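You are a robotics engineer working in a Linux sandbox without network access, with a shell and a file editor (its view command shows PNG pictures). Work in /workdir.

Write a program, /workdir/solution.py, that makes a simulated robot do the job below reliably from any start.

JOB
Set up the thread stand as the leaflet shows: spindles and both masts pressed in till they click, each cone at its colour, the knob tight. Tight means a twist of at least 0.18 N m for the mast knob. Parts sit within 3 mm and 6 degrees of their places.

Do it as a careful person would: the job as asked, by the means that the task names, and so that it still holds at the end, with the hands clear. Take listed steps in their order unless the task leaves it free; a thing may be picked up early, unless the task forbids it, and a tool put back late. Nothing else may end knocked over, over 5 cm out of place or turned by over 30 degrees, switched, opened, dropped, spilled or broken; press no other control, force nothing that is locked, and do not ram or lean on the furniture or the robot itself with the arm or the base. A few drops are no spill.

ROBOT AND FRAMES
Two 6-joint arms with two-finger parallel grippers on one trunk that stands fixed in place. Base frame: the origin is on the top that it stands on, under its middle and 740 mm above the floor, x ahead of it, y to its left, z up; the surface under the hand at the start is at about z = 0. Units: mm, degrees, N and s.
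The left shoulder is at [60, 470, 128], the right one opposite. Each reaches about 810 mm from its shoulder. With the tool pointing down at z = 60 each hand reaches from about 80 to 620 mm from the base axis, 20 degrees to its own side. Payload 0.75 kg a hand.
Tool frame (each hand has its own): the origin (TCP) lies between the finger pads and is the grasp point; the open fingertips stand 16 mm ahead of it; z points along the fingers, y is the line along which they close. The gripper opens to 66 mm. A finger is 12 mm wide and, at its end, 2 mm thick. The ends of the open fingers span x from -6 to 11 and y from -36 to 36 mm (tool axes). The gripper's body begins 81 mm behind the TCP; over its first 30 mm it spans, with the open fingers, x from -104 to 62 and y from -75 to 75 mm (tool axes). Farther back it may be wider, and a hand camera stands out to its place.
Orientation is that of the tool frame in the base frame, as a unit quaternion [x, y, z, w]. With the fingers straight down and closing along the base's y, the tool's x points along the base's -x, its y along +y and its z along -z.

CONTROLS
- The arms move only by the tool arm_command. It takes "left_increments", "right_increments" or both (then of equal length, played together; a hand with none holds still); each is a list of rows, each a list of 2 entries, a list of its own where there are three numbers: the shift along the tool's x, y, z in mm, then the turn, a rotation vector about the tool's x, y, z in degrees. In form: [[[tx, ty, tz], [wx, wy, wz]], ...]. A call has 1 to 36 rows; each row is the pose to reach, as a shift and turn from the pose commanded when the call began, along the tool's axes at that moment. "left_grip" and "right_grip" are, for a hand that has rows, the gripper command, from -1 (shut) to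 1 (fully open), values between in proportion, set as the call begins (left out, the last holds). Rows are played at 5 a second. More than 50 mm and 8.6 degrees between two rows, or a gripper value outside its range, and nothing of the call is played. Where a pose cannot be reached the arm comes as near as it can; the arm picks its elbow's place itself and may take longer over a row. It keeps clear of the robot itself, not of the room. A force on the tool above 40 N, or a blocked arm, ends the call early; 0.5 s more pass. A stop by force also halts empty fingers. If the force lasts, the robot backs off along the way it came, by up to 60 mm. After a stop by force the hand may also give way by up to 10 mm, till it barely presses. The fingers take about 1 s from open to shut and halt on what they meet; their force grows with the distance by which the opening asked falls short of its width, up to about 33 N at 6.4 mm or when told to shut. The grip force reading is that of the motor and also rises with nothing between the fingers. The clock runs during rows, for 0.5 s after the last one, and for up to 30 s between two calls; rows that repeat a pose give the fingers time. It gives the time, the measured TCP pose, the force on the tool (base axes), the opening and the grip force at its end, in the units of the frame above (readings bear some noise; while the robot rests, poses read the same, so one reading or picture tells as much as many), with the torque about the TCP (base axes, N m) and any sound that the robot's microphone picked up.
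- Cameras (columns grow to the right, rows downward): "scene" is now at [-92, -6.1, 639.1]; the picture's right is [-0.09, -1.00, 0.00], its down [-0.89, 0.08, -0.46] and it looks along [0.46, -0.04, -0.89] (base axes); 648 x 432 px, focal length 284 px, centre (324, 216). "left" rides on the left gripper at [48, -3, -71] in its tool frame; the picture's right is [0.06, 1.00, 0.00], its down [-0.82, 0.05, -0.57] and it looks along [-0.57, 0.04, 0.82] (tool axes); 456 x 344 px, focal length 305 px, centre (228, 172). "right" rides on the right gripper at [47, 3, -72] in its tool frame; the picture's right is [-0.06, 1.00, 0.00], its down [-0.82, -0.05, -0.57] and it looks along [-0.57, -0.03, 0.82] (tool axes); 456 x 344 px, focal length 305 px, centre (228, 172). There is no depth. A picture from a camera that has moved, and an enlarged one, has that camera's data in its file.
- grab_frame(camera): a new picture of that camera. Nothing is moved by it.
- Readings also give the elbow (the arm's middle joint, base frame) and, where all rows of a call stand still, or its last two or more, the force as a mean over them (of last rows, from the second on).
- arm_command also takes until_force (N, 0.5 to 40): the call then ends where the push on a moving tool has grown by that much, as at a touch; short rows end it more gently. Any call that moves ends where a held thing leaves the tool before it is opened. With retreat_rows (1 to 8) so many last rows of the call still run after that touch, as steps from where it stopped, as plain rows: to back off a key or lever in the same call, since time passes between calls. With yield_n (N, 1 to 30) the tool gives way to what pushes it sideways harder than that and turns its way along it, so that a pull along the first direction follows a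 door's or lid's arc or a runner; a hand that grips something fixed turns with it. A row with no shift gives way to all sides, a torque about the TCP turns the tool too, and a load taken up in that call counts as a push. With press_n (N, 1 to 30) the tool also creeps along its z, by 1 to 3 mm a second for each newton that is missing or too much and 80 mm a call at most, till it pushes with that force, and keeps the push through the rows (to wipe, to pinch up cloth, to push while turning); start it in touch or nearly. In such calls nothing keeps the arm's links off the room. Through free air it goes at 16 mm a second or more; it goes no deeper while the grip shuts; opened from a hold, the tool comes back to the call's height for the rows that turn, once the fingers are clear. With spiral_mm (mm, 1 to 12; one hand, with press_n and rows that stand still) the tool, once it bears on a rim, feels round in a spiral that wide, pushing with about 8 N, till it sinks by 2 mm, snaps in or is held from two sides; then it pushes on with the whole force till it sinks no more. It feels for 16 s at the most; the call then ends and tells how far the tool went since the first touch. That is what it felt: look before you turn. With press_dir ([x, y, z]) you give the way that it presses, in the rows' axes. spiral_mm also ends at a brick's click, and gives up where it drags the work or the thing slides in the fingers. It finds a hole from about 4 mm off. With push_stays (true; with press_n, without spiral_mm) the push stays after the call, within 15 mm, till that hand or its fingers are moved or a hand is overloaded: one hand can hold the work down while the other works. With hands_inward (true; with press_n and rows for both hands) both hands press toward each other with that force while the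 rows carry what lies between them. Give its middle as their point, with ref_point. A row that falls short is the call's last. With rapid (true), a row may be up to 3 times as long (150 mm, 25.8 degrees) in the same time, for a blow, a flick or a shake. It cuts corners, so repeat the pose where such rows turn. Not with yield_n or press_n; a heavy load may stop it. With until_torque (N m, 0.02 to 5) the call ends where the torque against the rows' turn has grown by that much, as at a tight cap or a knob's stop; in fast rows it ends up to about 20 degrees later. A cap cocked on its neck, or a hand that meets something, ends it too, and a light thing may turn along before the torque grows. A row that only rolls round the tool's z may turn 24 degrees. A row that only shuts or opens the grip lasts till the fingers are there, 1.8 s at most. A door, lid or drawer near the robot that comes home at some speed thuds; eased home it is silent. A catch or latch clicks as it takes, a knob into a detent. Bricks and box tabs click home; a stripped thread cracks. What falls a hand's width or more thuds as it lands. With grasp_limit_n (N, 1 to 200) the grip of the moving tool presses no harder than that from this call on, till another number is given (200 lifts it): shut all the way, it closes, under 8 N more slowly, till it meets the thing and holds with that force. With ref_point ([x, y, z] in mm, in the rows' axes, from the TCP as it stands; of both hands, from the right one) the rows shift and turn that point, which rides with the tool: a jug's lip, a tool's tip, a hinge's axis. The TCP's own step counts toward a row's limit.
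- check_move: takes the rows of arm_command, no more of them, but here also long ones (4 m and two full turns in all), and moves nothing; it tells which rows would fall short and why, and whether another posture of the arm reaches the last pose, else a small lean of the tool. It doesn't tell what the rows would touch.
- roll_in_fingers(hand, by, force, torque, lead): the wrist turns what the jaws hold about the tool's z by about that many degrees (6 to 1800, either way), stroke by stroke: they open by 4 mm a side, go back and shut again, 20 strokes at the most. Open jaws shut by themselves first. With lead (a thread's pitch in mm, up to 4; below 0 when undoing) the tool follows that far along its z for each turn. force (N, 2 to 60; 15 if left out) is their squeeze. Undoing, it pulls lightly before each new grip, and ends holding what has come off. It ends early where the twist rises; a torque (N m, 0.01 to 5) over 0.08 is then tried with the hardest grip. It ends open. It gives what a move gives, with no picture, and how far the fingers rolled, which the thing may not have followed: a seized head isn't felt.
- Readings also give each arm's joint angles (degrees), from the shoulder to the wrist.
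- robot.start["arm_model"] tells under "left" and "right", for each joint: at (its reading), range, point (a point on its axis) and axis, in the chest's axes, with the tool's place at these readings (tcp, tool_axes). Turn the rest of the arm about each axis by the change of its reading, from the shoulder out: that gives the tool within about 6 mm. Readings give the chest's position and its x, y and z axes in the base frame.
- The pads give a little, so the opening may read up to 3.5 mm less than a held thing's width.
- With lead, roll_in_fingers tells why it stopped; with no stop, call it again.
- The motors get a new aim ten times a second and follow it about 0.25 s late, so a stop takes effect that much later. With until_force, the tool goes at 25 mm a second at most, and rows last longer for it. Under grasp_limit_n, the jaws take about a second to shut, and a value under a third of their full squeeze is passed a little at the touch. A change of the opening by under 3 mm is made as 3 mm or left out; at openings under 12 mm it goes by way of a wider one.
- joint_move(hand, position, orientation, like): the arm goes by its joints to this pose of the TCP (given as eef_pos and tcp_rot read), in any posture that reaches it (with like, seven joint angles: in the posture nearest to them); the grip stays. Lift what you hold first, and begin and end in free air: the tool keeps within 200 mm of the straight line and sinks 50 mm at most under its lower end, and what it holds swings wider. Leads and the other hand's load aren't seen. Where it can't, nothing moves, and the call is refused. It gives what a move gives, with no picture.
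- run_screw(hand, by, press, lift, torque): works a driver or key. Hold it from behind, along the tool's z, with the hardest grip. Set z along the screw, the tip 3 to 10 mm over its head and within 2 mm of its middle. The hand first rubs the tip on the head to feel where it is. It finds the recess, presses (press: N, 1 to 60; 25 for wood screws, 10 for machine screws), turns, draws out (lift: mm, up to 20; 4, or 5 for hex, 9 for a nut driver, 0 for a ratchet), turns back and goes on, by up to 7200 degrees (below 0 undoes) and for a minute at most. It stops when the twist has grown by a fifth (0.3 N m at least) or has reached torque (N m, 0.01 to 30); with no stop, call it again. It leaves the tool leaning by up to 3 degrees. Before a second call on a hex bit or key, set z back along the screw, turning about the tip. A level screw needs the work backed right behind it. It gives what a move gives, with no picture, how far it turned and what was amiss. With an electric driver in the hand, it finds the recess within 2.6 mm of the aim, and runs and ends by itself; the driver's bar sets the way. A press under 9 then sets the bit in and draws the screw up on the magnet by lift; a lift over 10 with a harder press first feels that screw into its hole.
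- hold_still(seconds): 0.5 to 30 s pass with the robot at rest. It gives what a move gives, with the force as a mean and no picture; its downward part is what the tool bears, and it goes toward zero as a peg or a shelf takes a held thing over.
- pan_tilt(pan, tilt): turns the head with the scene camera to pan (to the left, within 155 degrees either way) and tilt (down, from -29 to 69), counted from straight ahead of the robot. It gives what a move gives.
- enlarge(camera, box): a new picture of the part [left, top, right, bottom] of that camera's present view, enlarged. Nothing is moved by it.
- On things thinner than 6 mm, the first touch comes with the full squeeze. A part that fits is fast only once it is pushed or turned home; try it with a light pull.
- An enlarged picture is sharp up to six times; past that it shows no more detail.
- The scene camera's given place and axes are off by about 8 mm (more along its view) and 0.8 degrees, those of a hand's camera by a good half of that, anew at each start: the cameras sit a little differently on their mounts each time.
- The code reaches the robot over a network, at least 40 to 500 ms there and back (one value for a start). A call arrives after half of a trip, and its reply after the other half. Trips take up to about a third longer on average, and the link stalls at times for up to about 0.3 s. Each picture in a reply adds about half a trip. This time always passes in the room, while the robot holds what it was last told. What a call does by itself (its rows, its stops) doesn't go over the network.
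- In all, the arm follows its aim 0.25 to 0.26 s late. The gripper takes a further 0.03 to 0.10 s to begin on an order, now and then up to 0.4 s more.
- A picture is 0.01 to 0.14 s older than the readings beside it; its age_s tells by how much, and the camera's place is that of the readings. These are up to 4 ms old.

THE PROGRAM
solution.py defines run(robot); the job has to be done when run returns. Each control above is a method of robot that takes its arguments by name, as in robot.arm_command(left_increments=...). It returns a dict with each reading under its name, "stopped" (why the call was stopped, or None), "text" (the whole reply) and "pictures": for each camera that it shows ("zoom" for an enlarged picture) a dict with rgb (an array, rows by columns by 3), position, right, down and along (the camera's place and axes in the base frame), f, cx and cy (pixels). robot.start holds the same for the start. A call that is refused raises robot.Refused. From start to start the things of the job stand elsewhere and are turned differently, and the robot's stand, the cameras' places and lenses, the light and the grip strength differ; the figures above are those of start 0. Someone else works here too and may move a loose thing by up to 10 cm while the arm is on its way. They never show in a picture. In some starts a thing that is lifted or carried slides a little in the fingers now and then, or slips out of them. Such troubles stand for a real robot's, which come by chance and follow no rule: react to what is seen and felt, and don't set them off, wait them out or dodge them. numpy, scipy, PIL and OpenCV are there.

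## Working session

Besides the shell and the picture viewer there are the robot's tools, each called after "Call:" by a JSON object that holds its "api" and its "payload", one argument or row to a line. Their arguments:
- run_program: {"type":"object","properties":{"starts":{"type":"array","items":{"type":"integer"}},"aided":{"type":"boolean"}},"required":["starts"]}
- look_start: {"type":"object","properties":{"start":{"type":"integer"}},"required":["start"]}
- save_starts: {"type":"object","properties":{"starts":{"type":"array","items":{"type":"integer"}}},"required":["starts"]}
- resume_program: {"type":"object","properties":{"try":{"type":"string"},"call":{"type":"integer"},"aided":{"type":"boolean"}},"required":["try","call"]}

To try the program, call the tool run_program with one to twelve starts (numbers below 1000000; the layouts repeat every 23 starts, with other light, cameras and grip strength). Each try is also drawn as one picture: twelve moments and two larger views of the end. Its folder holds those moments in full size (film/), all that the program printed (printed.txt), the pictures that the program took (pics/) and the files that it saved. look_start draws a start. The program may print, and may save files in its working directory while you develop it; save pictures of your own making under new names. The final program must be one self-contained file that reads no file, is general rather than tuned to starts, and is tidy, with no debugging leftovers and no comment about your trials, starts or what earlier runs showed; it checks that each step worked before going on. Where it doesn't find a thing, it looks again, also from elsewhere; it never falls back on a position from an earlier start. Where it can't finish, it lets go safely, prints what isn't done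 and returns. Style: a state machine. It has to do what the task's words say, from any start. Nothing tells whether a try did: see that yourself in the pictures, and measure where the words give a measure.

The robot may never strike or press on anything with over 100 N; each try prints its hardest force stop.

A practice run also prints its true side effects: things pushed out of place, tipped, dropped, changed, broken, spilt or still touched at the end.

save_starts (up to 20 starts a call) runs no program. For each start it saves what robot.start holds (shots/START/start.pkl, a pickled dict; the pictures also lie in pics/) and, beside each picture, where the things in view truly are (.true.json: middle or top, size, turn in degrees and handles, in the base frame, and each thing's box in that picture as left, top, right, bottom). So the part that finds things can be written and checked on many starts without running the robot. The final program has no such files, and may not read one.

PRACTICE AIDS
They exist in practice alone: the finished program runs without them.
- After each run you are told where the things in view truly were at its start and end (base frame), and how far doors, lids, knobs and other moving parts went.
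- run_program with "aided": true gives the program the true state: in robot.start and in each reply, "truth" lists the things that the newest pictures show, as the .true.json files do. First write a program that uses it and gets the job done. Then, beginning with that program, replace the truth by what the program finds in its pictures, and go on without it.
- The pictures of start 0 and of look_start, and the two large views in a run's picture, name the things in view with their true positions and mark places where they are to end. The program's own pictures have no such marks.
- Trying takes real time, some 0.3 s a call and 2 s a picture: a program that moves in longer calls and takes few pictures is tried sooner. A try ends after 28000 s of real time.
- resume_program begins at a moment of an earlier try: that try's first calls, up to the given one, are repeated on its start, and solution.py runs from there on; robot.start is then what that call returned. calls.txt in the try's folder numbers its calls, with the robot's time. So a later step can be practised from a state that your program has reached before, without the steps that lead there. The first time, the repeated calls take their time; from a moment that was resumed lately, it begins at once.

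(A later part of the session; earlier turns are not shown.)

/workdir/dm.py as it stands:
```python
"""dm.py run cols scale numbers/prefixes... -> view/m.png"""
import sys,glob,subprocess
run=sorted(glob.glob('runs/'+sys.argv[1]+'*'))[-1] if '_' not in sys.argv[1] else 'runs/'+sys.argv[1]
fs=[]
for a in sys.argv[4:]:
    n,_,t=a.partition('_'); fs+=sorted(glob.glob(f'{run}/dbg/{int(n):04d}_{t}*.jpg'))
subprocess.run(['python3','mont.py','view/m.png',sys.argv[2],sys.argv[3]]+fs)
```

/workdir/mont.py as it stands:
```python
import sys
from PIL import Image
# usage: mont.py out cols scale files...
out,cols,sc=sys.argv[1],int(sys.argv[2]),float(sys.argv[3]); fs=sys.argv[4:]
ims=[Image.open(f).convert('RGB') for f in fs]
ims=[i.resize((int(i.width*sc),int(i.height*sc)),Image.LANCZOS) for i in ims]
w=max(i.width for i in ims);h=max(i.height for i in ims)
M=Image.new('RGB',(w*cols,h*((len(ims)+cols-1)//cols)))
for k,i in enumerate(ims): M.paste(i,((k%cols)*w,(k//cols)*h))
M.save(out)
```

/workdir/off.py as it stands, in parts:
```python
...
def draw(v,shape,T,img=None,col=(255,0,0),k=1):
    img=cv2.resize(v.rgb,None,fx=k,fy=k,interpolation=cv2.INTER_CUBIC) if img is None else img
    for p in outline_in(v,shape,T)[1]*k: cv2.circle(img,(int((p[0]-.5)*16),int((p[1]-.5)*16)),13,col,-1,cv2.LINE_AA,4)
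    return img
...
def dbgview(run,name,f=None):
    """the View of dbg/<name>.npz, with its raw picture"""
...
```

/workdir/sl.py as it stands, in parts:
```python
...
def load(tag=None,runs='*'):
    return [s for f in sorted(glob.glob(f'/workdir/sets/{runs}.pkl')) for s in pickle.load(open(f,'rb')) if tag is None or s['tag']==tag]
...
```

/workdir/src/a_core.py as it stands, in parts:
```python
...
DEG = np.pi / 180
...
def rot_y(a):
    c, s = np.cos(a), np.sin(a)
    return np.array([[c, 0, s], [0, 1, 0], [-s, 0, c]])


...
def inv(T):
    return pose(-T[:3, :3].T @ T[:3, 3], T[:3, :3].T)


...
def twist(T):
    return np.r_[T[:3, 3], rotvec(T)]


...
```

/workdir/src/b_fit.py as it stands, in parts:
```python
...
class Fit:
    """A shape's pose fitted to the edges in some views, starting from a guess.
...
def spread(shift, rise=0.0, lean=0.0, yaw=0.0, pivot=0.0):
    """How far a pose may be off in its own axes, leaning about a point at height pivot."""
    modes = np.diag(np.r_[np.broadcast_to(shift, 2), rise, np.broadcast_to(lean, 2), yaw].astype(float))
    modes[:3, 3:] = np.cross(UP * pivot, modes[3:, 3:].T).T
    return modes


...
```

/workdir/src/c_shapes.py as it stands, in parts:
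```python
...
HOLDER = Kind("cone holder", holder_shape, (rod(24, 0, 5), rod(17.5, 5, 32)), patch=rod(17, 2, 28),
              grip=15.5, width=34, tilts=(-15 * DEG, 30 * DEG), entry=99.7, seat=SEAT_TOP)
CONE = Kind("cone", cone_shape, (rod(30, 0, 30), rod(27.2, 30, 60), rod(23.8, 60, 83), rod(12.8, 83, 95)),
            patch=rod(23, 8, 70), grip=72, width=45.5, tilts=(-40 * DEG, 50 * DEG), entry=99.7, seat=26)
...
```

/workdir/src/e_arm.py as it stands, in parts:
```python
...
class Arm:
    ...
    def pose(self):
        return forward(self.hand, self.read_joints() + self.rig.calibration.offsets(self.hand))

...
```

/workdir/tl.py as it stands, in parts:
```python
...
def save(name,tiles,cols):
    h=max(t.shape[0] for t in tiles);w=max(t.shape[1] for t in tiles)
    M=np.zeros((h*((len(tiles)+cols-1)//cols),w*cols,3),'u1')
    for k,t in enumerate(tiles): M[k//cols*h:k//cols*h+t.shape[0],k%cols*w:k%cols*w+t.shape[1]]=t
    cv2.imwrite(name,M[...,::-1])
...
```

View /workdir/view/m.png

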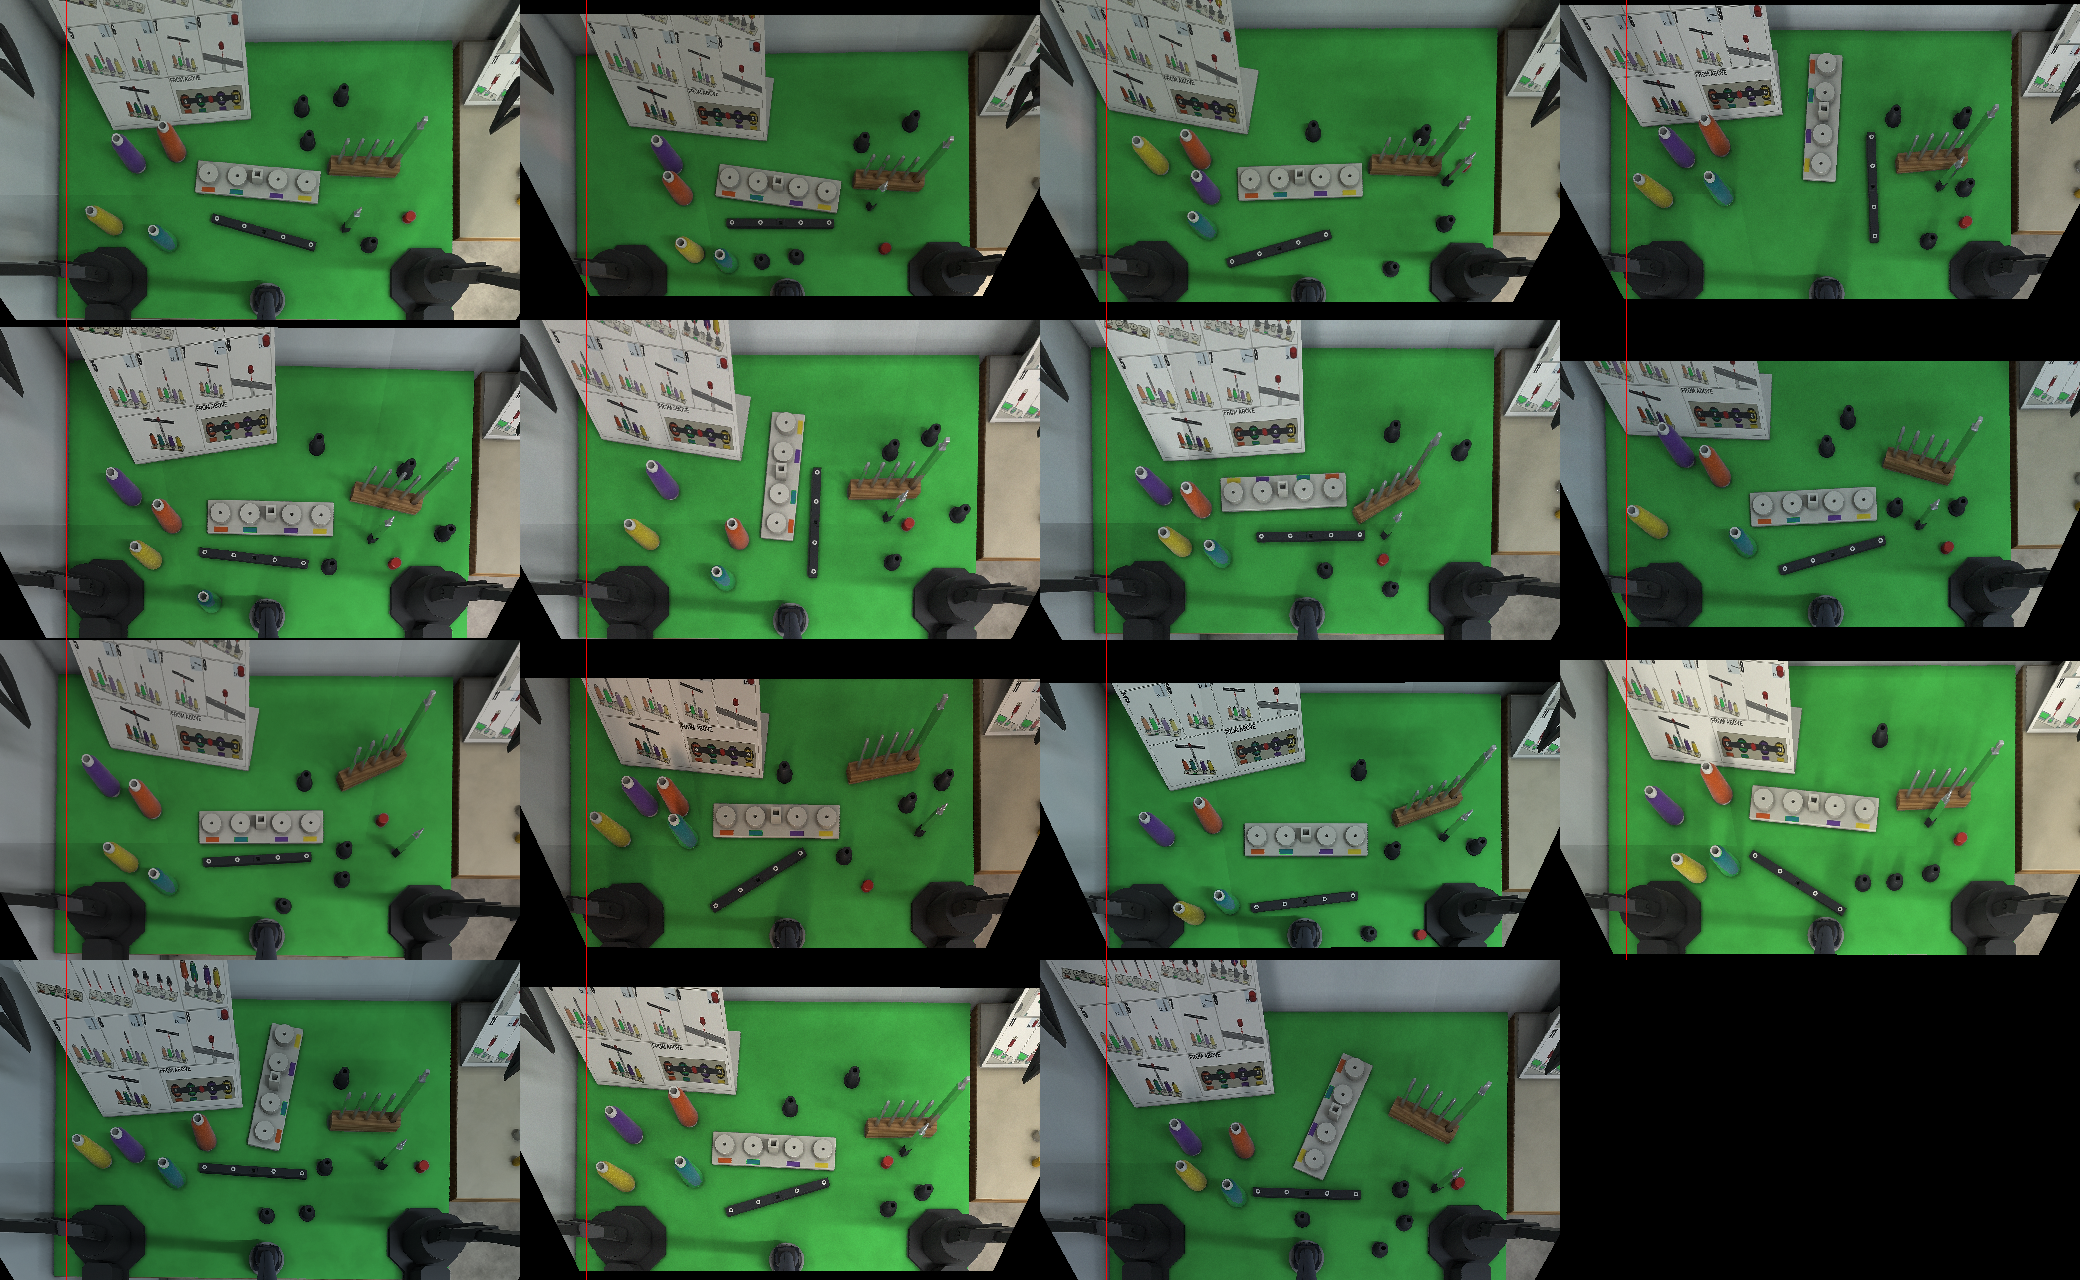

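```bash
cd /workdir && awk '/pick orange cone \[/&&!f{f=1} f' runs/033_start9/log.txt | grep -v "seen" | cut -c1-170 | head -90
```

```text
pick orange cone [327.23 185.26   0.  ] to -145.0 [ 432.39 -126.28   26.  ] right 40.0 cost 2.8
   #305 cone q=0.73 n=65 d [ 1.7 -1.   0.6  0.1  0.   0. ] at [329.  186.2   0.6]
      glide [-1.68  0.34 -1.26] [-0.4  0.1  0.2] z 88.0 [-2.0, -6.3, -0.1]
   #307 cone q=0.60 n=54 d [-0.5  0.1  0.2 -0.   0.   0. ] at [328.8 185.8   0.8]
      glide [ 0.44  1.83 -0.16] [ 0.   0.1 -0. ] z 84.4 [-1.5, -6.7, -1.3]
      glide [-0.31 -0.86 -6.37] [-0.7  0.1 -0. ] z 81.3 [-3.1, -6.9, -0.4]
      opening 0 45.4 32.6
      held [ 2.14  0.48  4.67  0.33 -0.79  0.02]
      glide [-0.41 -0.65  1.2 ] [-0.3  0.1  0.2] z 96.7 [2.8, 5.3, -0.5]
== #312 place t=612
   #314 held_cone q=0.12 n=10 d [-0.   0.   0.  -0.1 -0.   0. ] at [ 430.1 -126.8  119.4]
      glide [-1.14  0.45  0.57] [0.2 0.3 0.2] z 184.5 [3.6, 6.0, 0.9]
      glide [-0.45  0.79 -2.46] [ 0.   0.2 -0. ] z 178.5 [-1.1, -2.6, -1.6]
      glide [-0.98 -1.26  2.02] [ 0.1 -0.  -0.3] z 178.5 [2.5, 3.4, -0.3]
      glide [2.49 1.41 2.04] [ 0.4 -0.2 -0.2] z 178.5 [-2.4, -4.7, -2.5]
      glide [1.16 0.58 2.47] [ 0.  -0.   0.1] z 173.6 [2.5, 3.6, -0.2]
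      glide [-0.47 -0.15 -0.74] [ 0.1 -0.   0. ] z 169.0 [3.4, 4.1, -0.4]
      glide [ 0.82  0.87 -1.14] [-0.3 -0.3  0. ] z 146.3 [1.0, -0.6, 2.9]
      glide [ 3.01 -3.74  1.39] [ 0.1 -0.4 -0.5] z 123.2 [1.6, -2.9, 2.4]
      glide [ 4.28 -3.09 14.88] [-0.7 -0.7  0.6] z 106.8 [0.6, -2.9, 19.3]
      glide [ 4.35 -2.89  4.12] [-0.7 -0.7  0.4] z 117.7 [2.0, -8.7, 5.3]
      glide [ 4.68 -2.74 14.77] [-0.7 -0.9  0.7] z 106.8 [0.4, -4.8, 19.1]
      glide [ 4.   -1.82  3.91] [-0.2 -0.6 -0.2] z 117.6 [3.7, -5.0, 2.8]
      glide [ 5.44 -2.26 14.4 ] [-0.5 -0.9  0.8] z 106.8 [0.2, -5.0, 17.3]
      glide [ 6.68 -2.8   4.21] [-0.6 -0.7  0. ] z 117.2 [3.9, -8.4, 2.4]
      glide [ 5.88 -2.22 14.4 ] [-0.6 -1.   0.6] z 106.8 [2.6, -2.4, 18.6]
      glide [ 5.12 -2.99  4.15] [-0.6 -0.5 -0. ] z 117.2 [1.8, -9.7, 3.0]
      glide [ 5.59 -2.27 14.49] [-0.5 -1.2  0.5] z 106.8 [1.7, -2.5, 19.6]
      glide [ 6.31 -1.41  3.99] [-0.5 -1.2  0.4] z 117.3 [6.4, 1.3, 12.5]
      glide [-3.95  3.76 -1.02] [0.5 0.5 0.5] z 199.5 [-0.2, 0.1, -3.0]
   #334 held_cone q=0.26 n=23 d [ -0.3  -0.3 -19.1  -0.    0.2  -0. ] at [ 434.8 -125.   103.6]
      glide [-0.47 -0.33 -4.16] [-0.5  0.5  0.1] z 184.5 [-2.4, -2.9, -1.1]
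      glide [-0.24 -0.39  3.66] [ 0.3 -0.1  0. ] z 178.5 [3.3, 4.8, 0.2]
      glide [ 0.68 -0.04  0.27] [-0.1 -0.1 -0.1] z 175.2 [-1.5, -2.2, -0.7]
      glide [0.75 0.97 0.7 ] [ 0.  -0.2  0. ] z 153.5 [0.3, 1.6, 0.2]
      glide [ 2.01 -1.89  3.8 ] [ 0.  -0.5 -0.4] z 132.2 [2.0, 0.3, 2.5]
      glide [ 4.82 -3.11  7.2 ] [-0.3 -0.8 -0.1] z 114.0 [1.0, -1.1, 13.5]
      glide [ 5.14 -2.83  3.93] [-0.5 -0.8  0.5] z 117.2 [2.0, -3.1, 10.0]
      glide [ 4.07 -2.12  3.98] [-0.4 -0.7  0.4] z 117.1 [3.2, -1.7, 10.8]
      glide [ 5.93 -3.92  3.97] [-0.4 -0.9  0.2] z 117.1 [5.4, 0.7, 9.6]
      glide [ 4.28 -4.14  3.95] [-0.  -0.7 -0.3] z 117.1 [2.1, -4.8, 3.8]
      glide [ 6.21 -3.74 13.89] [-0.2 -1.3  0.7] z 106.8 [2.8, -1.1, 19.5]
      glide [ 5.17 -2.98  4.29] [ 0.3 -1.1 -0.3] z 116.7 [1.7, -5.4, 3.1]
      glide [ 5.61 -4.04 13.58] [-0.1 -1.2  0.4] z 106.8 [1.3, -2.2, 17.8]
      glide [-1.5   1.79 -1.13] [0.3 0.6 0.5] z 199.5 [0.0, -1.3, -2.3]
   #349 held_cone q=0.20 n=18 d [ -0.4  -0.3 -19.2  -0.    0.1  -0. ] at [ 437.1 -128.2  103.4]
      glide [ 2.06 -0.74 -1.88] [-0.  -0.2 -0.4] z 184.5 [1.3, 0.6, 0.3]
      glide [-0.2  -0.91  0.12] [ 0.   0.2 -0. ] z 178.5 [2.9, 4.2, 0.0]
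      glide [-1.97 -0.84 -1.13] [-0.   0.  -0.1] z 171.7 [2.3, 0.4, 0.3]
      glide [2.3  0.52 2.27] [-0.1 -0.2 -0. ] z 148.5 [0.8, 0.5, 1.2]
      glide [ 2.95 -1.47  4.2 ] [-0.2 -0.8 -0.2] z 128.8 [2.5, -1.2, 3.5]
      glide [ 3.88 -3.04 10.88] [ 0.1 -0.9  0.4] z 111.0 [2.1, -1.1, 17.4]
      glide [ 4.08 -2.95  4.01] [ 0.2 -0.6 -0.1] z 117.9 [3.4, -7.1, 2.1]
      glide [ 4.13 -2.94 14.93] [ 0.1 -1.1  0.5] z 106.8 [2.1, -1.9, 18.8]
      glide [ 3.18 -2.32  4.01] [ 0.2 -0.9  0.2] z 117.8 [3.4, -6.2, 4.1]
      glide [ 4.84 -3.54 14.65] [ 0.2 -1.4  0.7] z 106.8 [2.1, -2.2, 19.6]
      glide [ 6.05 -3.72  3.91] [-0.1 -0.7  0. ] z 117.5 [3.6, -6.3, 3.3]
      glide [ 5.23 -2.81 14.33] [-0.1 -1.   0.9] z 106.8 [1.7, -2.3, 20.3]
      glide [ 4.68 -3.71  4.05] [-0.3 -0.6 -0. ] z 117.2 [2.0, -8.6, 3.6]
      glide [ 6.08 -3.   13.98] [-0.1 -1.   0.8] z 106.8 [2.6, -1.7, 19.1]
      glide [ 5.69 -2.73  4.11] [ 0.3 -1.   0. ] z 116.8 [5.4, -4.2, 6.1]
      glide [-4.17  2.48 -4.03] [0.6 0.8 0.6] z 199.5 [-0.3, -0.8, -3.0]
   #366 held_cone q=0.28 n=26 d [  0.   -0.3 -19.5   0.1  -0.   -0. ] at [ 433.4 -126.4  100.2]
      glide [ 1.13 -0.16 -0.12] [-0.3  0.4  0. ] z 184.5 [0.1, 0.4, 0.1]
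      glide [ 0.14 -0.79  1.24] [ 0.1 -0.3 -0. ] z 178.5 [4.0, 4.7, 0.3]
      glide [ 0.12 -0.08 -0.27] [ 0.2 -0.3 -0.1] z 172.8 [-0.1, 0.5, -0.1]
      glide [-0.07 -0.78 -0.83] [-0.1 -0.  -0.1] z 150.5 [0.2, -0.8, 0.0]
      glide [ 2.55 -2.14  2.68] [ 0.1 -0.6 -0.3] z 127.7 [2.3, 0.0, 2.3]
      glide [ 4.22 -2.84 13.42] [-0.3 -1.2 -0. ] z 108.4 [1.0, -1.7, 18.9]
      glide [ 5.24 -1.86  4.24] [-0.4 -0.4 -0.2] z 117.8 [1.1, -7.9, 1.9]
      glide [ 5.06 -2.12 14.87] [-0.4 -1.1  0.4] z 106.8 [1.5, -2.1, 19.5]
      glide [ 3.8  -2.05  3.94] [-0.4 -0.8 -0.1] z 117.7 [3.5, -3.2, 5.6]
      glide [ 5.78 -3.61  3.9 ] [-0.3 -0.9 -0.2] z 117.7 [3.7, -1.6, 7.8]
      glide [ 4.05 -3.87  4.01] [-0.4 -0.8 -0.1] z 117.5 [1.0, -5.8, 6.2]
      glide [ 5.22 -2.64  3.93] [ 0.1 -0.5 -0.2] z 117.6 [7.8, 3.1, -0.8]
      glide [ 4.54 -3.41 14.46] [-0.2 -0.8  0.2] z 106.8 [0.2, -2.1, 16.6]
      glide [-2.55  4.14 -1.  ] [0.3 0.7 0.5] z 199.5 [0.8, 1.1, -1.8]
   #381 held_cone q=0.32 n=30 d [  0.3  -0.4 -19.2   0.   -0.2   0. ] at [ 434.7 -125.8  103.5]
      glide [ 0.08 -1.94 -0.88] [-0.2 -0.1 -0.3] z 184.5 [0.6, 1.1, 0.1]
      glide [ 0.44 -0.65 -0.16] [-0.1 -0.1 -0.1] z 178.5 [1.8, 1.3, 0.3]
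      glide [ 0.29 -0.43 -0.33] [-0.1 -0.   0.2] z 171.4 [0.9, 0.7, 1.1]
      glide [0.53 0.2  1.06] [-0.1 -0.2  0. ] z 149.1 [1.6, -0.5, 1.9]
      glide [ 1.73 -1.66  2.09] [-0.  -0.1  0.1] z 128.1 [2.0, -0.4, 2.9]
      glide [ 4.9  -2.69 13.55] [-0.4 -1.3  0.3] z 108.2 [0.1, -2.0, 18.8]
      glide [ 5.07 -2.46  3.99] [-0.1 -1.1 -0.4] z 117.8 [1.9, -5.9, 4.6]
      glide [ 5.3  -2.31 14.71] [-0.4 -1.6  0.4] z 106.8 [1.1, -2.7, 19.2]
      glide [ 4.47 -1.68  3.82] [-0.  -1.1 -0.4] z 117.5 [2.4, -5.7, 5.0]
      glide [ 5.96 -2.69 14.46] [-0.3 -1.6  0.3] z 106.8 [2.6, -2.6, 18.7]
      glide [ 6.26 -3.93  3.85] [-0.1 -1.4 -0.7] z 117.3 [4.4, -4.8, 3.9]
      glide [ 5.63 -2.73 14.1 ] [-0.2 -1.4 -0.1] z 106.8 [1.1, -3.0, 19.1]
```

```bash
cd /workdir && grep -n "SETBACK" runs/033_start7/log.txt runs/033_start8/log.txt | cut -c1-120; grep -B22 -A22 "SETBACK press" runs/033_start7/log.txt | cut -c1-170; grep -B75 "SETBACK place" runs/033_start7/log.txt | cut -c1-170 | head -50
```

```text
runs/033_start7/log.txt:290:SETBACK press the spindle did not click
runs/033_start7/log.txt:545:SETBACK place the yellow cone does not go into its place
runs/033_start7/log.txt:592:SETBACK pick the purple cone is not where it was
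runs/033_start8/log.txt:81:SETBACK haul the base is not where it was
runs/033_start8/log.txt:297:SETBACK pick the cone holder is not where it was
      glide [0.81 0.04 0.2 ] [-0.3 -0.1 -0. ] z 98.1 [0.2, -0.1, 0.7]
      glide [ 0.11  0.15 -0.03] [-0.   0.1 -0.2] z 91.3 [0.0, 0.6, 0.5]
      #245 arm_command ['heard: snap']
      glide [0.04 0.29 0.64] [ 0.3 -0.4  0.3] z 84.1 [0.6, -1.6, 13.1]
      opening 31.6 31.8 0.1
      glide [-0.88  0.21  0.09] [ 0.6 -0.4  0.2] z 127.2 [0.3, 0.3, -2.7]
   #249 placed_spindle q=0.77 n=46 d [ 0.   0.   0.3  0.1 -0.4 -0. ] at [ 125.4 -138.8   13. ]
== #249 choose t=507
== #249 press t=507
press spindle right
      glide [ 0.63 -0.33 -0.3 ] [-0.3 -0.1  0. ] z 124.7 [0.4, -0.1, 1.7]
      glide [-1.06 -0.21 -0.72] [-0.   0.3 -0.3] z 119.7 [0.7, 0.8, 1.1]
      press 12 [-0.11 -1.29 -3.43] F [-0.6, -0.2, 7.6]
      press 18 [-0.06 -1.3  -3.42] F [0.7, 1.2, 20.0]
      press 23 [-0.07 -1.27 -3.37] F [-0.6, 0.4, 22.2]
      press 27 [-0.13 -1.25 -3.39] F [0.3, -1.0, 22.9]
      press 31 [-0.03 -1.2  -3.43] F [0.6, -0.8, 32.2]
      press 34 [ 0.01 -1.18 -3.4 ] F [-0.1, -2.3, 29.9]
      press 36 [ 0.02 -1.17 -3.35] F [-0.5, -0.9, 35.4]
      press 38 [-0.12 -1.24 -3.39] F [1.1, -1.4, 39.1]
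      press 39 [-0.11 -1.21 -3.37] F [0.5, -1.5, 37.5]
      glide [-0.23  0.54  1.22] [ 0.2 -0.   0.2] z 132.7 [-0.2, -0.6, -2.2]
SETBACK press the spindle did not click
== #263 recover t=535
      opening 30 30.0 0.3
== #265 survey t=538
   seen guide bar black [(0.88, [226.0, 105.0])]
   seen cone orange [(0.61, [355.0, 185.0])]
   seen cone teal [(0.66, [239.0, 274.0])]
   seen cone purple [(0.75, [315.0, 398.0])]
   seen cone yellow [(0.73, [296.0, 498.0])]
   seen cone holder black [(0.93, [136.0, 1.0]), (0.93, [226.0, -241.0]), (0.94, [284.0, -171.0]), (0.9, [548.0, -217.0])]
   seen knob red [(0.86, [289.0, -461.0])]
   seen mast extension black [(0.76, [292.0, -343.0])]
== #272 choose t=542
== #272 inspect t=542
   #274 placed_spindle q=0.80 n=45 d [ 0.1  0.1  0.5  0.2 -0.1 -0. ] at [ 125.4 -138.6   13.2]
== #274 choose t=553
== #274 press t=553
press spindle right
      glide [0.51 0.87 0.9 ] [ 0.2  0.  -0.1] z 124.7 [0.0, 0.1, 1.3]
      glide [-1.06 -0.3   0.74] [-0.1  0.1 -0.1] z 119.7 [0.2, -0.3, 1.9]
      glide [-0.89  0.17 -1.16] [-0.2  0.1 -0.1] z 119.7 [0.0, 0.3, 1.6]
      glide [-0.41  0.44  0.72] [ 0.4 -0.1  0.5] z 119.7 [0.8, 4.2, 0.1]
      press 12 [ 0.97 -1.82 -2.6 ] F [1.1, 2.7, -0.1]
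      glide [-1.15 -2.52  4.59] [-0.9 -0.4 -0.1] z 123.6 [2.1, -7.5, 2.7]
      glide [ 0.85 -3.75 16.22] [-2.1 -1.1  0.3] z 111.3 [2.5, -7.5, 17.7]
      glide [ 1.28 -1.44  4.86] [-0.8 -0.5  0.3] z 123.5 [1.1, -4.9, 2.3]
      glide [ 0.84 -3.61 16.54] [-2.  -1.   0.2] z 111.3 [1.4, -4.2, 14.9]
      glide [ 0.06  2.94 -6.34] [1.1 0.5 0.2] z 204.0 [-0.5, -0.5, -3.4]
   #431 held_cone q=0.27 n=22 d [ 0.5  0.6 -0.5  0.3 -0.4  0. ] at [395.3 -27.6 116.9]
      glide [0.77 0.47 0.32] [ 0.2 -0.  -0. ] z 189.0 [-0.7, 0.1, 1.4]
      glide [ 1.18 -0.34 -0.79] [ 0.  -0.1  0.1] z 183.0 [0.2, -0.7, 1.1]
      glide [-0.34 -0.12 -0.33] [-0.3 -0.2 -0.2] z 183.0 [4.5, -4.9, -0.4]
      glide [-0.8  -0.5  -0.38] [-0.1 -0.2 -0.1] z 175.6 [0.6, 0.4, 0.8]
      glide [-0.87 -0.55 -0.01] [ 0.1  0.2 -0.2] z 153.3 [0.2, -0.7, 1.5]
      glide [-0.15 -0.81  0.62] [-0.4  0.  -0.1] z 131.3 [1.0, -0.8, 2.1]
      glide [ 2.23 -5.18 17.09] [-2.4 -1.   0.5] z 111.3 [1.5, -5.1, 13.6]
      glide [ 1.09 -2.39  4.43] [-0.9 -0.6  0.2] z 124.4 [-0.3, -1.5, 0.4]
      glide [ 1.77 -3.79 16.84] [-1.8 -1.1  0.2] z 111.3 [3.8, -5.9, 16.1]
      glide [ 0.49 -1.27  4.97] [-0.6 -0.4 -0. ] z 124.1 [1.0, -3.9, 0.4]
      glide [ 1.31 -3.06 17.26] [-1.8 -1.   0.1] z 111.3 [3.5, -7.1, 17.5]
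      glide [ 1.18 -2.8   4.46] [-0.4 -0.3  0. ] z 124.5 [3.1, -7.8, 3.7]
      glide [ 1.22 -3.14 16.86] [-1.8 -1.   0.2] z 111.3 [2.9, -7.0, 18.6]
      glide [-0.56 -2.35  4.87] [-0.6 -0.4 -0. ] z 124.1 [1.7, -6.8, 3.5]
      glide [ 1.26 -3.   16.86] [-1.8 -1.   0.1] z 111.3 [3.9, -7.3, 19.1]
      glide [ 1.43 -1.52  4.69] [-0.5 -0.5  0.1] z 124.1 [3.3, -6.4, 5.1]
      glide [ 0.98 -3.5  16.85] [-1.9 -1.1  0.2] z 111.3 [3.7, -7.2, 17.7]
      glide [-0.34  2.53 -7.37] [1.7 0.7 0.1] z 204.0 [-0.7, 0.5, -3.1]
   #450 held_cone q=0.28 n=24 d [ 0.2  0.3 -0.3  0.1 -0.2  0. ] at [394.5 -26.8 116. ]
      glide [ 0.39 -0.64 -0.01] [-0.3 -0.   0.2] z 189.0 [1.7, -1.9, -1.1]
      glide [-0.35 -0.38  2.86] [-0.2 -0.1 -0.2] z 183.0 [2.1, -3.3, -0.8]
      glide [-0.21  0.65  0.99] [ 0.   0.  -0.1] z 183.0 [3.6, -3.2, 0.4]
      glide [ 1.19  0.94 -4.14] [ 0.2 -0.1  0.3] z 177.0 [0.3, 0.4, 0.2]
      glide [-1.02 -1.48  0.14] [-0.   0.4 -0.1] z 150.8 [0.4, -0.6, 1.0]
      glide [ 0.59 -0.93  1.55] [-0.4 -0.2 -0. ] z 129.0 [0.3, -2.3, 2.2]
      glide [ 2.44 -4.55 17.23] [-2.4 -1.2  0.3] z 111.3 [3.1, -6.4, 14.5]
      glide [ 1.07 -1.77  4.81] [-0.9 -0.7  0.1] z 124.5 [0.4, -4.8, 2.6]
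      glide [ 1.5  -3.22 17.32] [-1.8 -1.2 -0.3] z 111.3 [2.8, -5.0, 15.8]
      glide [ 0.09 -1.13  4.71] [-0.4 -0.5 -0.4] z 124.6 [2.9, -4.2, 1.9]
      glide [ 1.61 -2.89 17.56] [-1.8 -1.   0.3] z 111.3 [4.6, -7.3, 18.0]
      glide [ 1.12 -2.32  4.65] [-0.8 -0.3  0.2] z 124.8 [4.4, -9.4, 5.0]
      glide [ 1.52 -2.63 17.39] [-1.8 -0.9  0.5] z 111.3 [1.9, -5.3, 16.8]
      glide [-0.28 -2.12  4.6 ] [-0.6 -0.3  0.2] z 124.7 [1.0, -5.2, 4.8]
      glide [ 1.39 -3.07 17.2 ] [-1.8 -0.9  0.5] z 111.3 [2.1, -6.8, 17.8]
      glide [ 1.83 -1.57  4.75] [-0.5 -0.3  0.2] z 124.5 [3.5, -7.5, 4.4]
      glide [ 1.29 -3.13 17.2 ] [-1.8 -0.9  0.5] z 111.3 [3.8, -7.7, 18.0]
      glide [ 0.12  2.79 -7.32] [1.5 0.9 0.5] z 204.0 [-1.3, 0.4, -2.3]
   #469 held_cone q=0.30 n=24 d [ 0.7  0.1  0.3  0.1 -0.6  0. ] at [394.8 -26.7 116.7]
      glide [-0.24 -0.1   1.29] [-0.   0.1 -0.1] z 189.0 [3.0, -4.2, 0.5]
      glide [ 0.44 -0.08  2.83] [-0.2 -0.  -0.2] z 183.0 [2.3, -3.3, 0.2]
      glide [ 0.91  0.48 -1.04] [-0.1  0.   0.1] z 183.0 [2.9, -3.4, -0.3]
      glide [ 0.58  0.46 -0.87] [ 0.  -0.2  0.2] z 183.0 [2.0, -1.0, -2.0]
      glide [-0.88 -1.25 -4.5 ] [ 0.2  0.2 -0.1] z 175.1 [1.2, -0.6, 0.5]
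      glide [-1.38 -0.22 -0.82] [ 0.   0.3 -0.1] z 148.6 [-0.1, -1.0, 0.0]
```

```bash
cd /workdir && grep -A14 "pick yellow cone" runs/033_start7/log.txt | cut -c1-170 | head -60; python3 dm.py 033_start9 4 1 305 307 314 334 && cp view/m.png view/a.png; ls runs/033_start7/dbg | grep cone | head -20
```

```text
pick yellow cone [295.88 498.04   0.  ] to 145.0 [392.89 -25.54  26.  ] left 29.999999999999996 cost 1.1
   #404 cone q=0.79 n=73 d [ 2.2  1.5  1.2 -0.2 -0.   0. ] at [297.9 496.3   1.2]
      glide [ 1.01  2.25 -1.87] [0.2 0.1 0.1] z 90.1 [-0.2, 1.5, 1.2]
   #406 cone q=0.82 n=78 d [ 0.  -0.6 -0.  -0.3 -0.   0. ] at [297.6 496.3   1.2]
      glide [ 0.1  -0.35  0.17] [ 0.  -0.2 -0.1] z 85.7 [2.0, 2.1, -0.4]
      glide [-0.43 -0.3  -0.43] [-0.2  0.3 -0.1] z 82.3 [-0.2, -0.1, 1.0]
      opening 0 44.7 32.7
      held [-0.36  0.83  0.78  0.4   0.06 -0.21]
      glide [-1.08 -0.34  1.8 ] [ 0.2 -0.1 -0.1] z 101.5 [-0.4, 0.4, -1.5]
== #410 place t=812
   #413 held_cone q=0.39 n=34 d [ 0.9  0.7 -0.4  0.3 -0.7  0. ] at [397.6 -25.1 121.9]
      glide [3.5  0.9  0.13] [0.2 0.  0.4] z 189.0 [4.3, -5.0, -0.2]
      glide [ 3.67  0.77 -0.38] [ 0.2 -0.1  0.2] z 183.0 [4.1, -5.1, 0.4]
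      glide [3.48 0.85 0.6 ] [ 0.2 -0.2  0.1] z 175.6 [4.0, -4.2, -0.2]
      glide [3.22 0.51 4.57] [-0.3 -0.4  0.1] z 154.2 [3.3, -4.1, 0.8]
0379_cone.jpg
0379_cone.npz
0381_cone.jpg
0381_cone.npz
0390_held_cone.jpg
0390_held_cone.npz
0401_placed_cone.jpg
0401_placed_cone.npz
0404_cone.jpg
0404_cone.npz
0406_cone.jpg
0406_cone.npz
0413_held_cone.jpg
0413_held_cone.npz
0431_held_cone.jpg
0431_held_cone.npz
0450_held_cone.jpg
0450_held_cone.npz
0469_held_cone.jpg
0469_held_cone.npz
```

View /workdir/view/a.png

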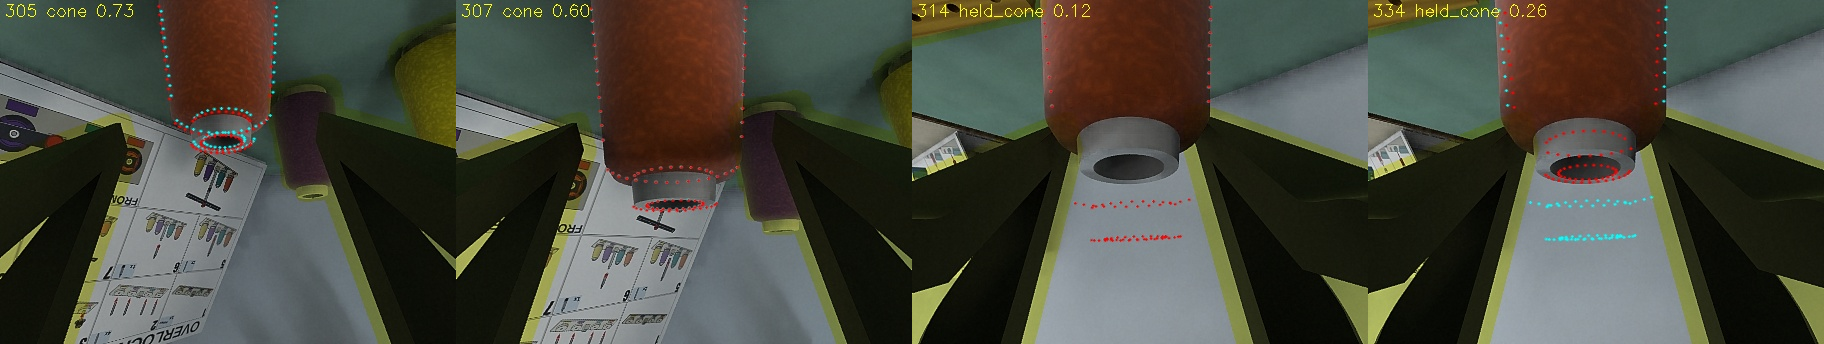

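```bash
cd /workdir && cat > t_free.py <<'E'
from off import *
import sys
tiles=[]
for run,name,kind in (('033_start9','0314_held',CONE),('033_start9','0334_held',CONE),('033_start7','0413_held',CONE),('033_start7','0431_held',CONE),('032_start4','0419_held',CONE),('032_start4','0372_held',HOLDER)):
    v,d=dbgview(run,name); v.cover=d['cover']; G=d['guess']; best=None
    for dx in range(-16,17,4):
      for dz in range(-20,5,4):
        for p in range(-16,17,8):
            S=G@pose((dx,0,dz))@pose((0,0,kind.grip),rot_y(p*DEG))@pose((0,0,-kind.grip))
            f=Fit([v],kind.shape,S,spread((3,.6),3,(.7*DEG,4*DEG),0,kind.grip),reaches=(8,5,3,2,2))
            if best is None or f.quality*min(f.count,60)>best.quality*min(best.count,60): best=f
    D=inv(G@pose((0,0,kind.grip)))@best.pose@pose((0,0,kind.grip))
    print(run,name,'%.2f'%best.quality,best.count,twist(D)/np.r_[1,1,1,DEG,DEG,DEG],'cam look in part',(inv(G)@v.pose)[:3,2])
    tiles.append(draw(v,kind.shape,best.pose,draw(v,kind.shape,G,col=(0,255,255))))
save('view/m.png',tiles,3)
for run,r in (('033_start9',(308,336)),('033_start7',(409,432))):
    print([(n,op) for hand,aim,aims,q,F,stopped,op,n in pickle.load(open(f'runs/{run}/trace.pkl','rb')) if r[0]<=n<=r[1]])
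E
python3 t_free.py
```

```text
033_start9 0314_held 0.59 44 [-13.21  -0.01 -16.36   0.12  -5.91   0.01] cam look in part [ 0.97 -0.03 -0.26]
033_start9 0334_held 0.58 42 [-13.63   0.07 -16.04  -0.18  -4.99  -0.01] cam look in part [ 0.97 -0.03 -0.26]
033_start7 0413_held 0.75 53 [-10.18   0.58 -17.91  -0.09  -4.9   -0.01] cam look in part [ 0.91  0.04 -0.42]
033_start7 0431_held 0.75 51 [-10.95   0.68 -18.63  -0.3   -7.03  -0.02] cam look in part [ 0.91  0.04 -0.42]
032_start4 0419_held 0.80 70 [ 1.99  1.16 -1.76  0.14  1.3  -0.  ] cam look in part [ 0.82  0.02 -0.57]
032_start4 0372_held 0.83 39 [-0.07  0.1  -6.1  -0.11  0.23  0.  ] cam look in part [ 0.57 -0.03 -0.82]
[(308, 62.4), (309, 62.4), (310, 62.4), (311, 45.4), (312, 40.9), (313, 40.9), (315, 40.9), (316, 40.9), (317, 40.9), (318, 40.9), (319, 40.9), (320, 40.9), (321, 40.9), (322, 40.9), (323, 40.9), (324, 40.9), (325, 40.9), (326, 40.9), (327, 40.9), (328, 40.9), (329, 40.9), (330, 40.9), (331, 40.9), (332, 40.9), (333, 40.9), (335, 40.9), (336, 40.9)]
[(409, 44.7), (410, 38.7), (411, 38.7), (412, 38.4), (414, 38.4), (415, 38.4), (416, 38.4), (417, 38.4), (418, 38.1), (419, 37.8), (420, 37.8), (421, 37.8), (422, 37.5), (423, 37.5), (424, 37.5), (425, 37.5), (426, 37.2), (427, 37.2), (428, 37.2), (429, 36.9), (430, 36.6), (432, 36.6)]
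```

View /workdir/view/m.png

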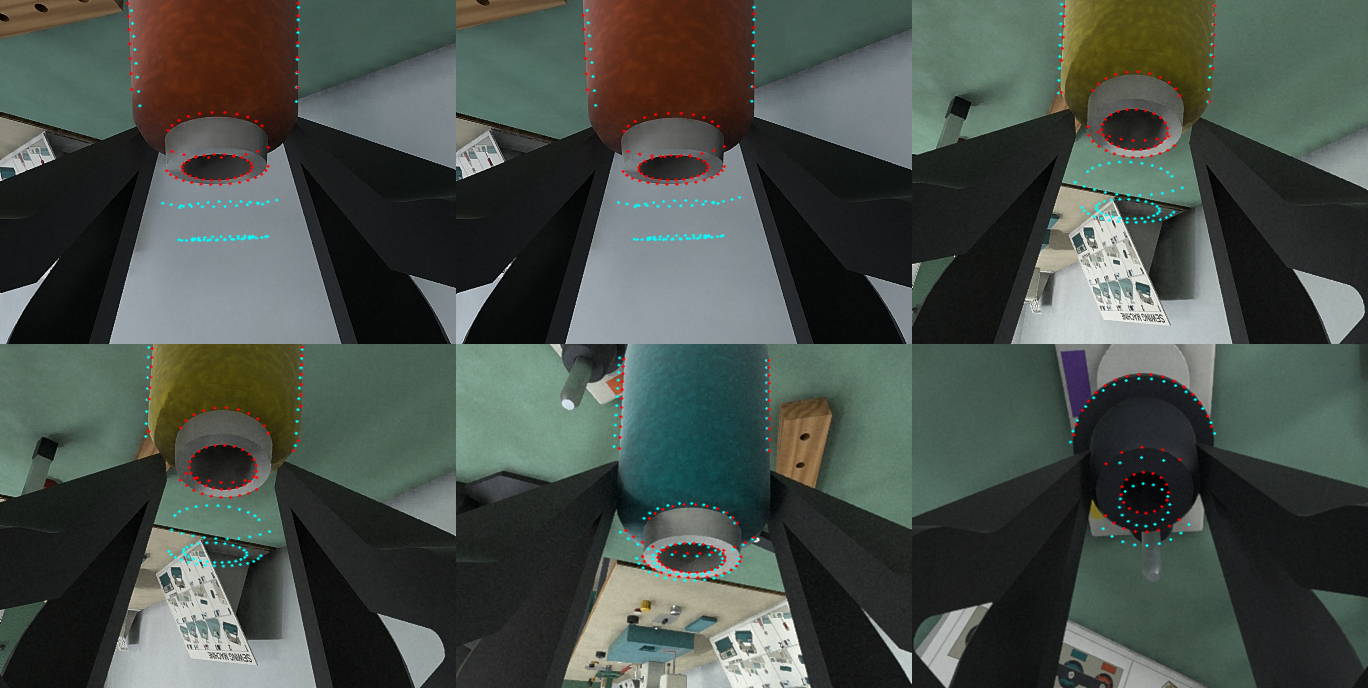

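```bash
cd /workdir && sed -n 55,84p runs/033_start8/log.txt | cut -c1-170; grep -h "== .* haul" runs/03[23]_start{1,2,4,5,7,8,9,10,11}/log.txt | wc -l; grep -h -A1 "haul \[" runs/033*/log.txt | grep -v "^--" | awk '{print $NF}' | tr '\n' ' '; grep -h -B12 "SETBACK place" runs/033_start2/log.txt | cut -c1-170
```

```text
      glide [-0.19 -0.82  0.86] [ 0.1  0.2 -0.2] z 24.4 [1.0, 0.1, 0.8]
      glide [0.73 0.04 0.88] [ 0.  -0.1 -0.1] z 20.9 [-0.4, 0.5, 11.4]
      opening 43.2 43.2 0.1
      glide [2.16 0.39 1.73] [ 0.  -0.2  0. ] z 47.0 [0.9, 0.1, -1.5]
== #56 choose t=143
== #56 make_room t=143
== #56 haul t=143
   #59 base q=0.87 n=154 d [-0.3 -0.5  0.   0.   0.  -0.1] at [341.9  43.1   0. ]
      glide [-0.36 -1.1  -0.19] [-0.3 -0.2  0.2] z 55.7 [-0.1, -1.2, 1.6]
      glide [-1.51  0.27 -0.53] [0.  0.1 0.2] z 45.7 [0.2, -1.2, 1.3]
      glide [ 0.82  0.   -0.02] [0.  0.1 0.2] z 31.7 [-0.1, -1.1, 1.4]
      opening 0 55.7 33.1
      haul [-1.99  2.83 -3.05] [-1.72 -0.52 -0.04 -1.47 -0.29  0.01] [6.2, 6.3, -3.5] 55.7
      haul [-6.53 -0.27 -3.1 ] [-1.26 -0.74 -0.18 -1.24 -0.63 -0.53] [4.8, 4.9, -0.1] 54.7
      opening 66 65.8 0.0
   #69 base q=0.92 n=170 d [-10.4 -29.9  -0.   -0.    0.  -11.3] at [305.9  10.7   0. ]
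== #69 make_room t=172
== #69 haul t=172
   #71 base q=0.90 n=194 d [ 0.2 -0.1  0.   0.  -0.   0. ] at [305.8  10.4   0. ]
      glide [-1.28  0.18 -1.78] [-0.   0.  -0.2] z 55.7 [-0.2, 0.3, 1.2]
      glide [-0.79 -0.54 -0.3 ] [0.3 0.3 0. ] z 45.7 [0.4, -0.5, 1.8]
      glide [ 0.29 -1.17  0.81] [-0.3 -0.2  0.2] z 31.7 [-0.2, -0.2, 1.6]
      opening 0 54.4 32.7
      haul [-3.3   3.59 -4.14] [-1.46 -0.55 -0.48 -1.25 -0.48 -0.39] [0.3, 15.0, -0.6] 54.0
      opening 66 66.0 0.0
   #80 base q=0.20 n=52 d [-3.2 -0.6 -0.  -0.   0.  -0. ] at [327.4  15.9  -0. ]
SETBACK haul the base is not where it was
== #80 recover t=190
      opening 66 66.0 0.0
== #82 survey t=194
32
55.1 55.1 54.8 0.1 55.9 55.1 0.1 55.9 55.9 55.9 55.5 0.1 55.9 55.9 55.9 0.3 54.0 0.0 54.0 54.0 54.0 54.0 0.1 54.2 54.2 54.2 54.0 54.2 0.1 55.8 50.2 0.1 54.5 54.5 0.0 55.9 55.2 0.0 54.2 0.0 54.8 0.2 54.4 0.0 56.1 56.1 55.8 56.1 55.8 55.2 0.0 55.8 54.3 0.0 55.8 0.1 55.7 54.7 0.0 54.0 0.0 54.0 54.0 54.0 54.0 0.0 55.4 0.0 54.9 0.2 55.7 55.7 55.7 55.7 0.1 == #476 pick t=1008
pick knob [ 149.33 -235.08    0.  ] to 0.0 [ 315.76 -126.22  261.  ] right 10.0 cost 0.6
   #478 knob q=0.88 n=56 d [ 0.2  0.8 -0.1  0.  -0.   0. ] at [ 148.7 -235.7   -0.1]
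      glide [0.62 0.09 0.56] [ 0.1 -0.1  0.3] z 30.1 [0.2, 1.0, 1.2]
   #480 knob q=0.95 n=60 d [ 0.1 -0.1  0.2 -0.  -0.   0. ] at [ 148.7 -235.5    0.1]
      glide [-0.09  0.22  0.42] [ 0.  -0.1  0.1] z 25.3 [0.2, 0.3, 1.4]
      glide [-0.03  0.39 -0.74] [-0.  -0.1 -0.2] z 21.4 [0.3, 0.4, 1.8]
      opening 0 28.8 32.8
      held [-0.58 -0.06  0.85 -0.02 -0.09  0.1 ]
      glide [ 0.15 -0.2   0.45] [ 0.2  0.1 -0. ] z 40.5 [-0.3, -0.3, -2.8]
== #484 place t=1023
      #485 arm_command ['heard: thud', 'stopped in row 16 (right hand): the held thing left the tool; the commanded pose is now the measured one']
SETBACK place the right arm was stopped: stopped in row 16 (right hand): the held thing left the tool; the commanded pose is now the measured one
```

```bash
cd /workdir && cat t_held.py mk_set.py sl.py; ls sets | head -30; df -h /workdir | tail -1; du -sh runs
```

```text
import sys,time
from sl import *
def sight(v,kind,guess):
    return locate(v,kind.shape,guess,(2,0,14,0,10*DEG,0),spread((1.5, 0.7), 2.5, (0.7 * DEG, 3 * DEG), 0.01 * bool(kind.sides), kind.grip),about=guess@pose(UP*kind.grip))
bad=[]
for tag in sys.argv[1:]:
    kind=KN[tag]; S=load('held_'+tag)
    for s in S:
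        v=view(s); f=sight(v,kind,s['guess']); G=pose(UP*kind.grip); d=twist(inv(s['guess']@G)@f.pose@G)/np.r_[1,1,1,DEG,DEG,DEG]
        odd=f.quality<.55 or norm(d[:3])>2.5 or norm(d[3:])>3
        print(tag,s['run'][2:],s['n'],'q %.2f (%.2f)'%(f.quality,s['q']),d.round(1)+0,'*'*int(odd)) if odd else 0
        if odd: bad.append(crop(v,f.pose,kind,1,300,shape=kind.shape,label=f"{s['run'][2:]} {s['n']} q{f.quality:.2f}"))
if bad: save('view/m.png',bad[:24],6)
"""collects sightings of runs into sets/<run>.pkl"""
import sys,re
from off import *
os.makedirs('sets',exist_ok=True)
for run in sys.argv[1:]:
    out=[]; txt=open(f'runs/{run}/log.txt').read()
    grabs=[int(l.split()[0]) for l in open(f'runs/{run}/calls.txt') if 'grab_frame' in l]
    pics=sorted([p for p in glob.glob(f'runs/{run}/pics/*.png') if 'zoom' not in p and '/000_' not in p],key=lambda p:int(os.path.basename(p).split('_')[0]))
    if len(pics)!=len(grabs): print(run,'mismatch',len(pics),len(grabs)); continue
    pic=dict(zip(grabs,pics))
    for f in sorted(glob.glob(f'runs/{run}/dbg/*.npz')):
        n,tag=re.match(r'(\d+)_(.*)\.npz',os.path.basename(f)).groups()
        if tag in('fingers',): continue
        d=np.load(f); q=re.search(rf'#{int(n)} {tag} q=([\d.]+)',txt)
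        out.append(dict(run=run,n=int(n),tag=tag,pic=pic[int(n)],pose=d['pose'],cover=d['cover'].astype('f2'),guess=d['guess'],fit=d['fit'],q=float(q[1]) if q else -1))
    pickle.dump(out,open(f'sets/{run}.pkl','wb')); print(run,len(out))
from off import *
KN={'spindle':SPINDLE,'holder':HOLDER,'cone':CONE,'mast':MAST,'extension':EXTENSION,'bar':BAR,'knob':KNOB,'base':BASE,'calib':BASE}
def load(tag=None,runs='*'):
    return [s for f in sorted(glob.glob(f'/workdir/sets/{runs}.pkl')) for s in pickle.load(open(f,'rb')) if tag is None or s['tag']==tag]
def view(s):
    v=View(loadpic(s['pic']),'left' if 'left' in s['pic'] else 'right'); v.pose=s['pose']; v.cover=s['cover'].astype('f4'); v.number=s['n']; return v
def crop(v,T,kind,k=2,size=110,shape=None,col=(255,0,0),label=''):
    img=cv2.resize(v.rgb,None,fx=k,fy=k,interpolation=cv2.INTER_CUBIC)
    if shape: draw(v,shape,T,img,col,k)
    c=(v.project(apply(T,UP*kind.height*0.6))*k).astype(int); img=np.pad(img,((size*k,)*2,(size*k,)*2,(0,0)))
    c=np.clip(c,0,np.array(v.size)*k)+size*k; h=size*k//2
    out=img[c[1]-h:c[1]+h,c[0]-h:c[0]+h].copy(); cv2.putText(out,label,(2,12),0,.4,(255,255,0)); return out
028_start0.pkl
028_start1.pkl
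028_start2.pkl
028_start3.pkl
028_start4.pkl
028_start5.pkl
030_start1.pkl
030_start2.pkl
030_start3.pkl
030_start4.pkl
030_start5.pkl
030_start6.pkl
030_start7.pkl
030_start8.pkl
/dev/vda        252G  3.6G   78G   5% /
2.0G	runs
```

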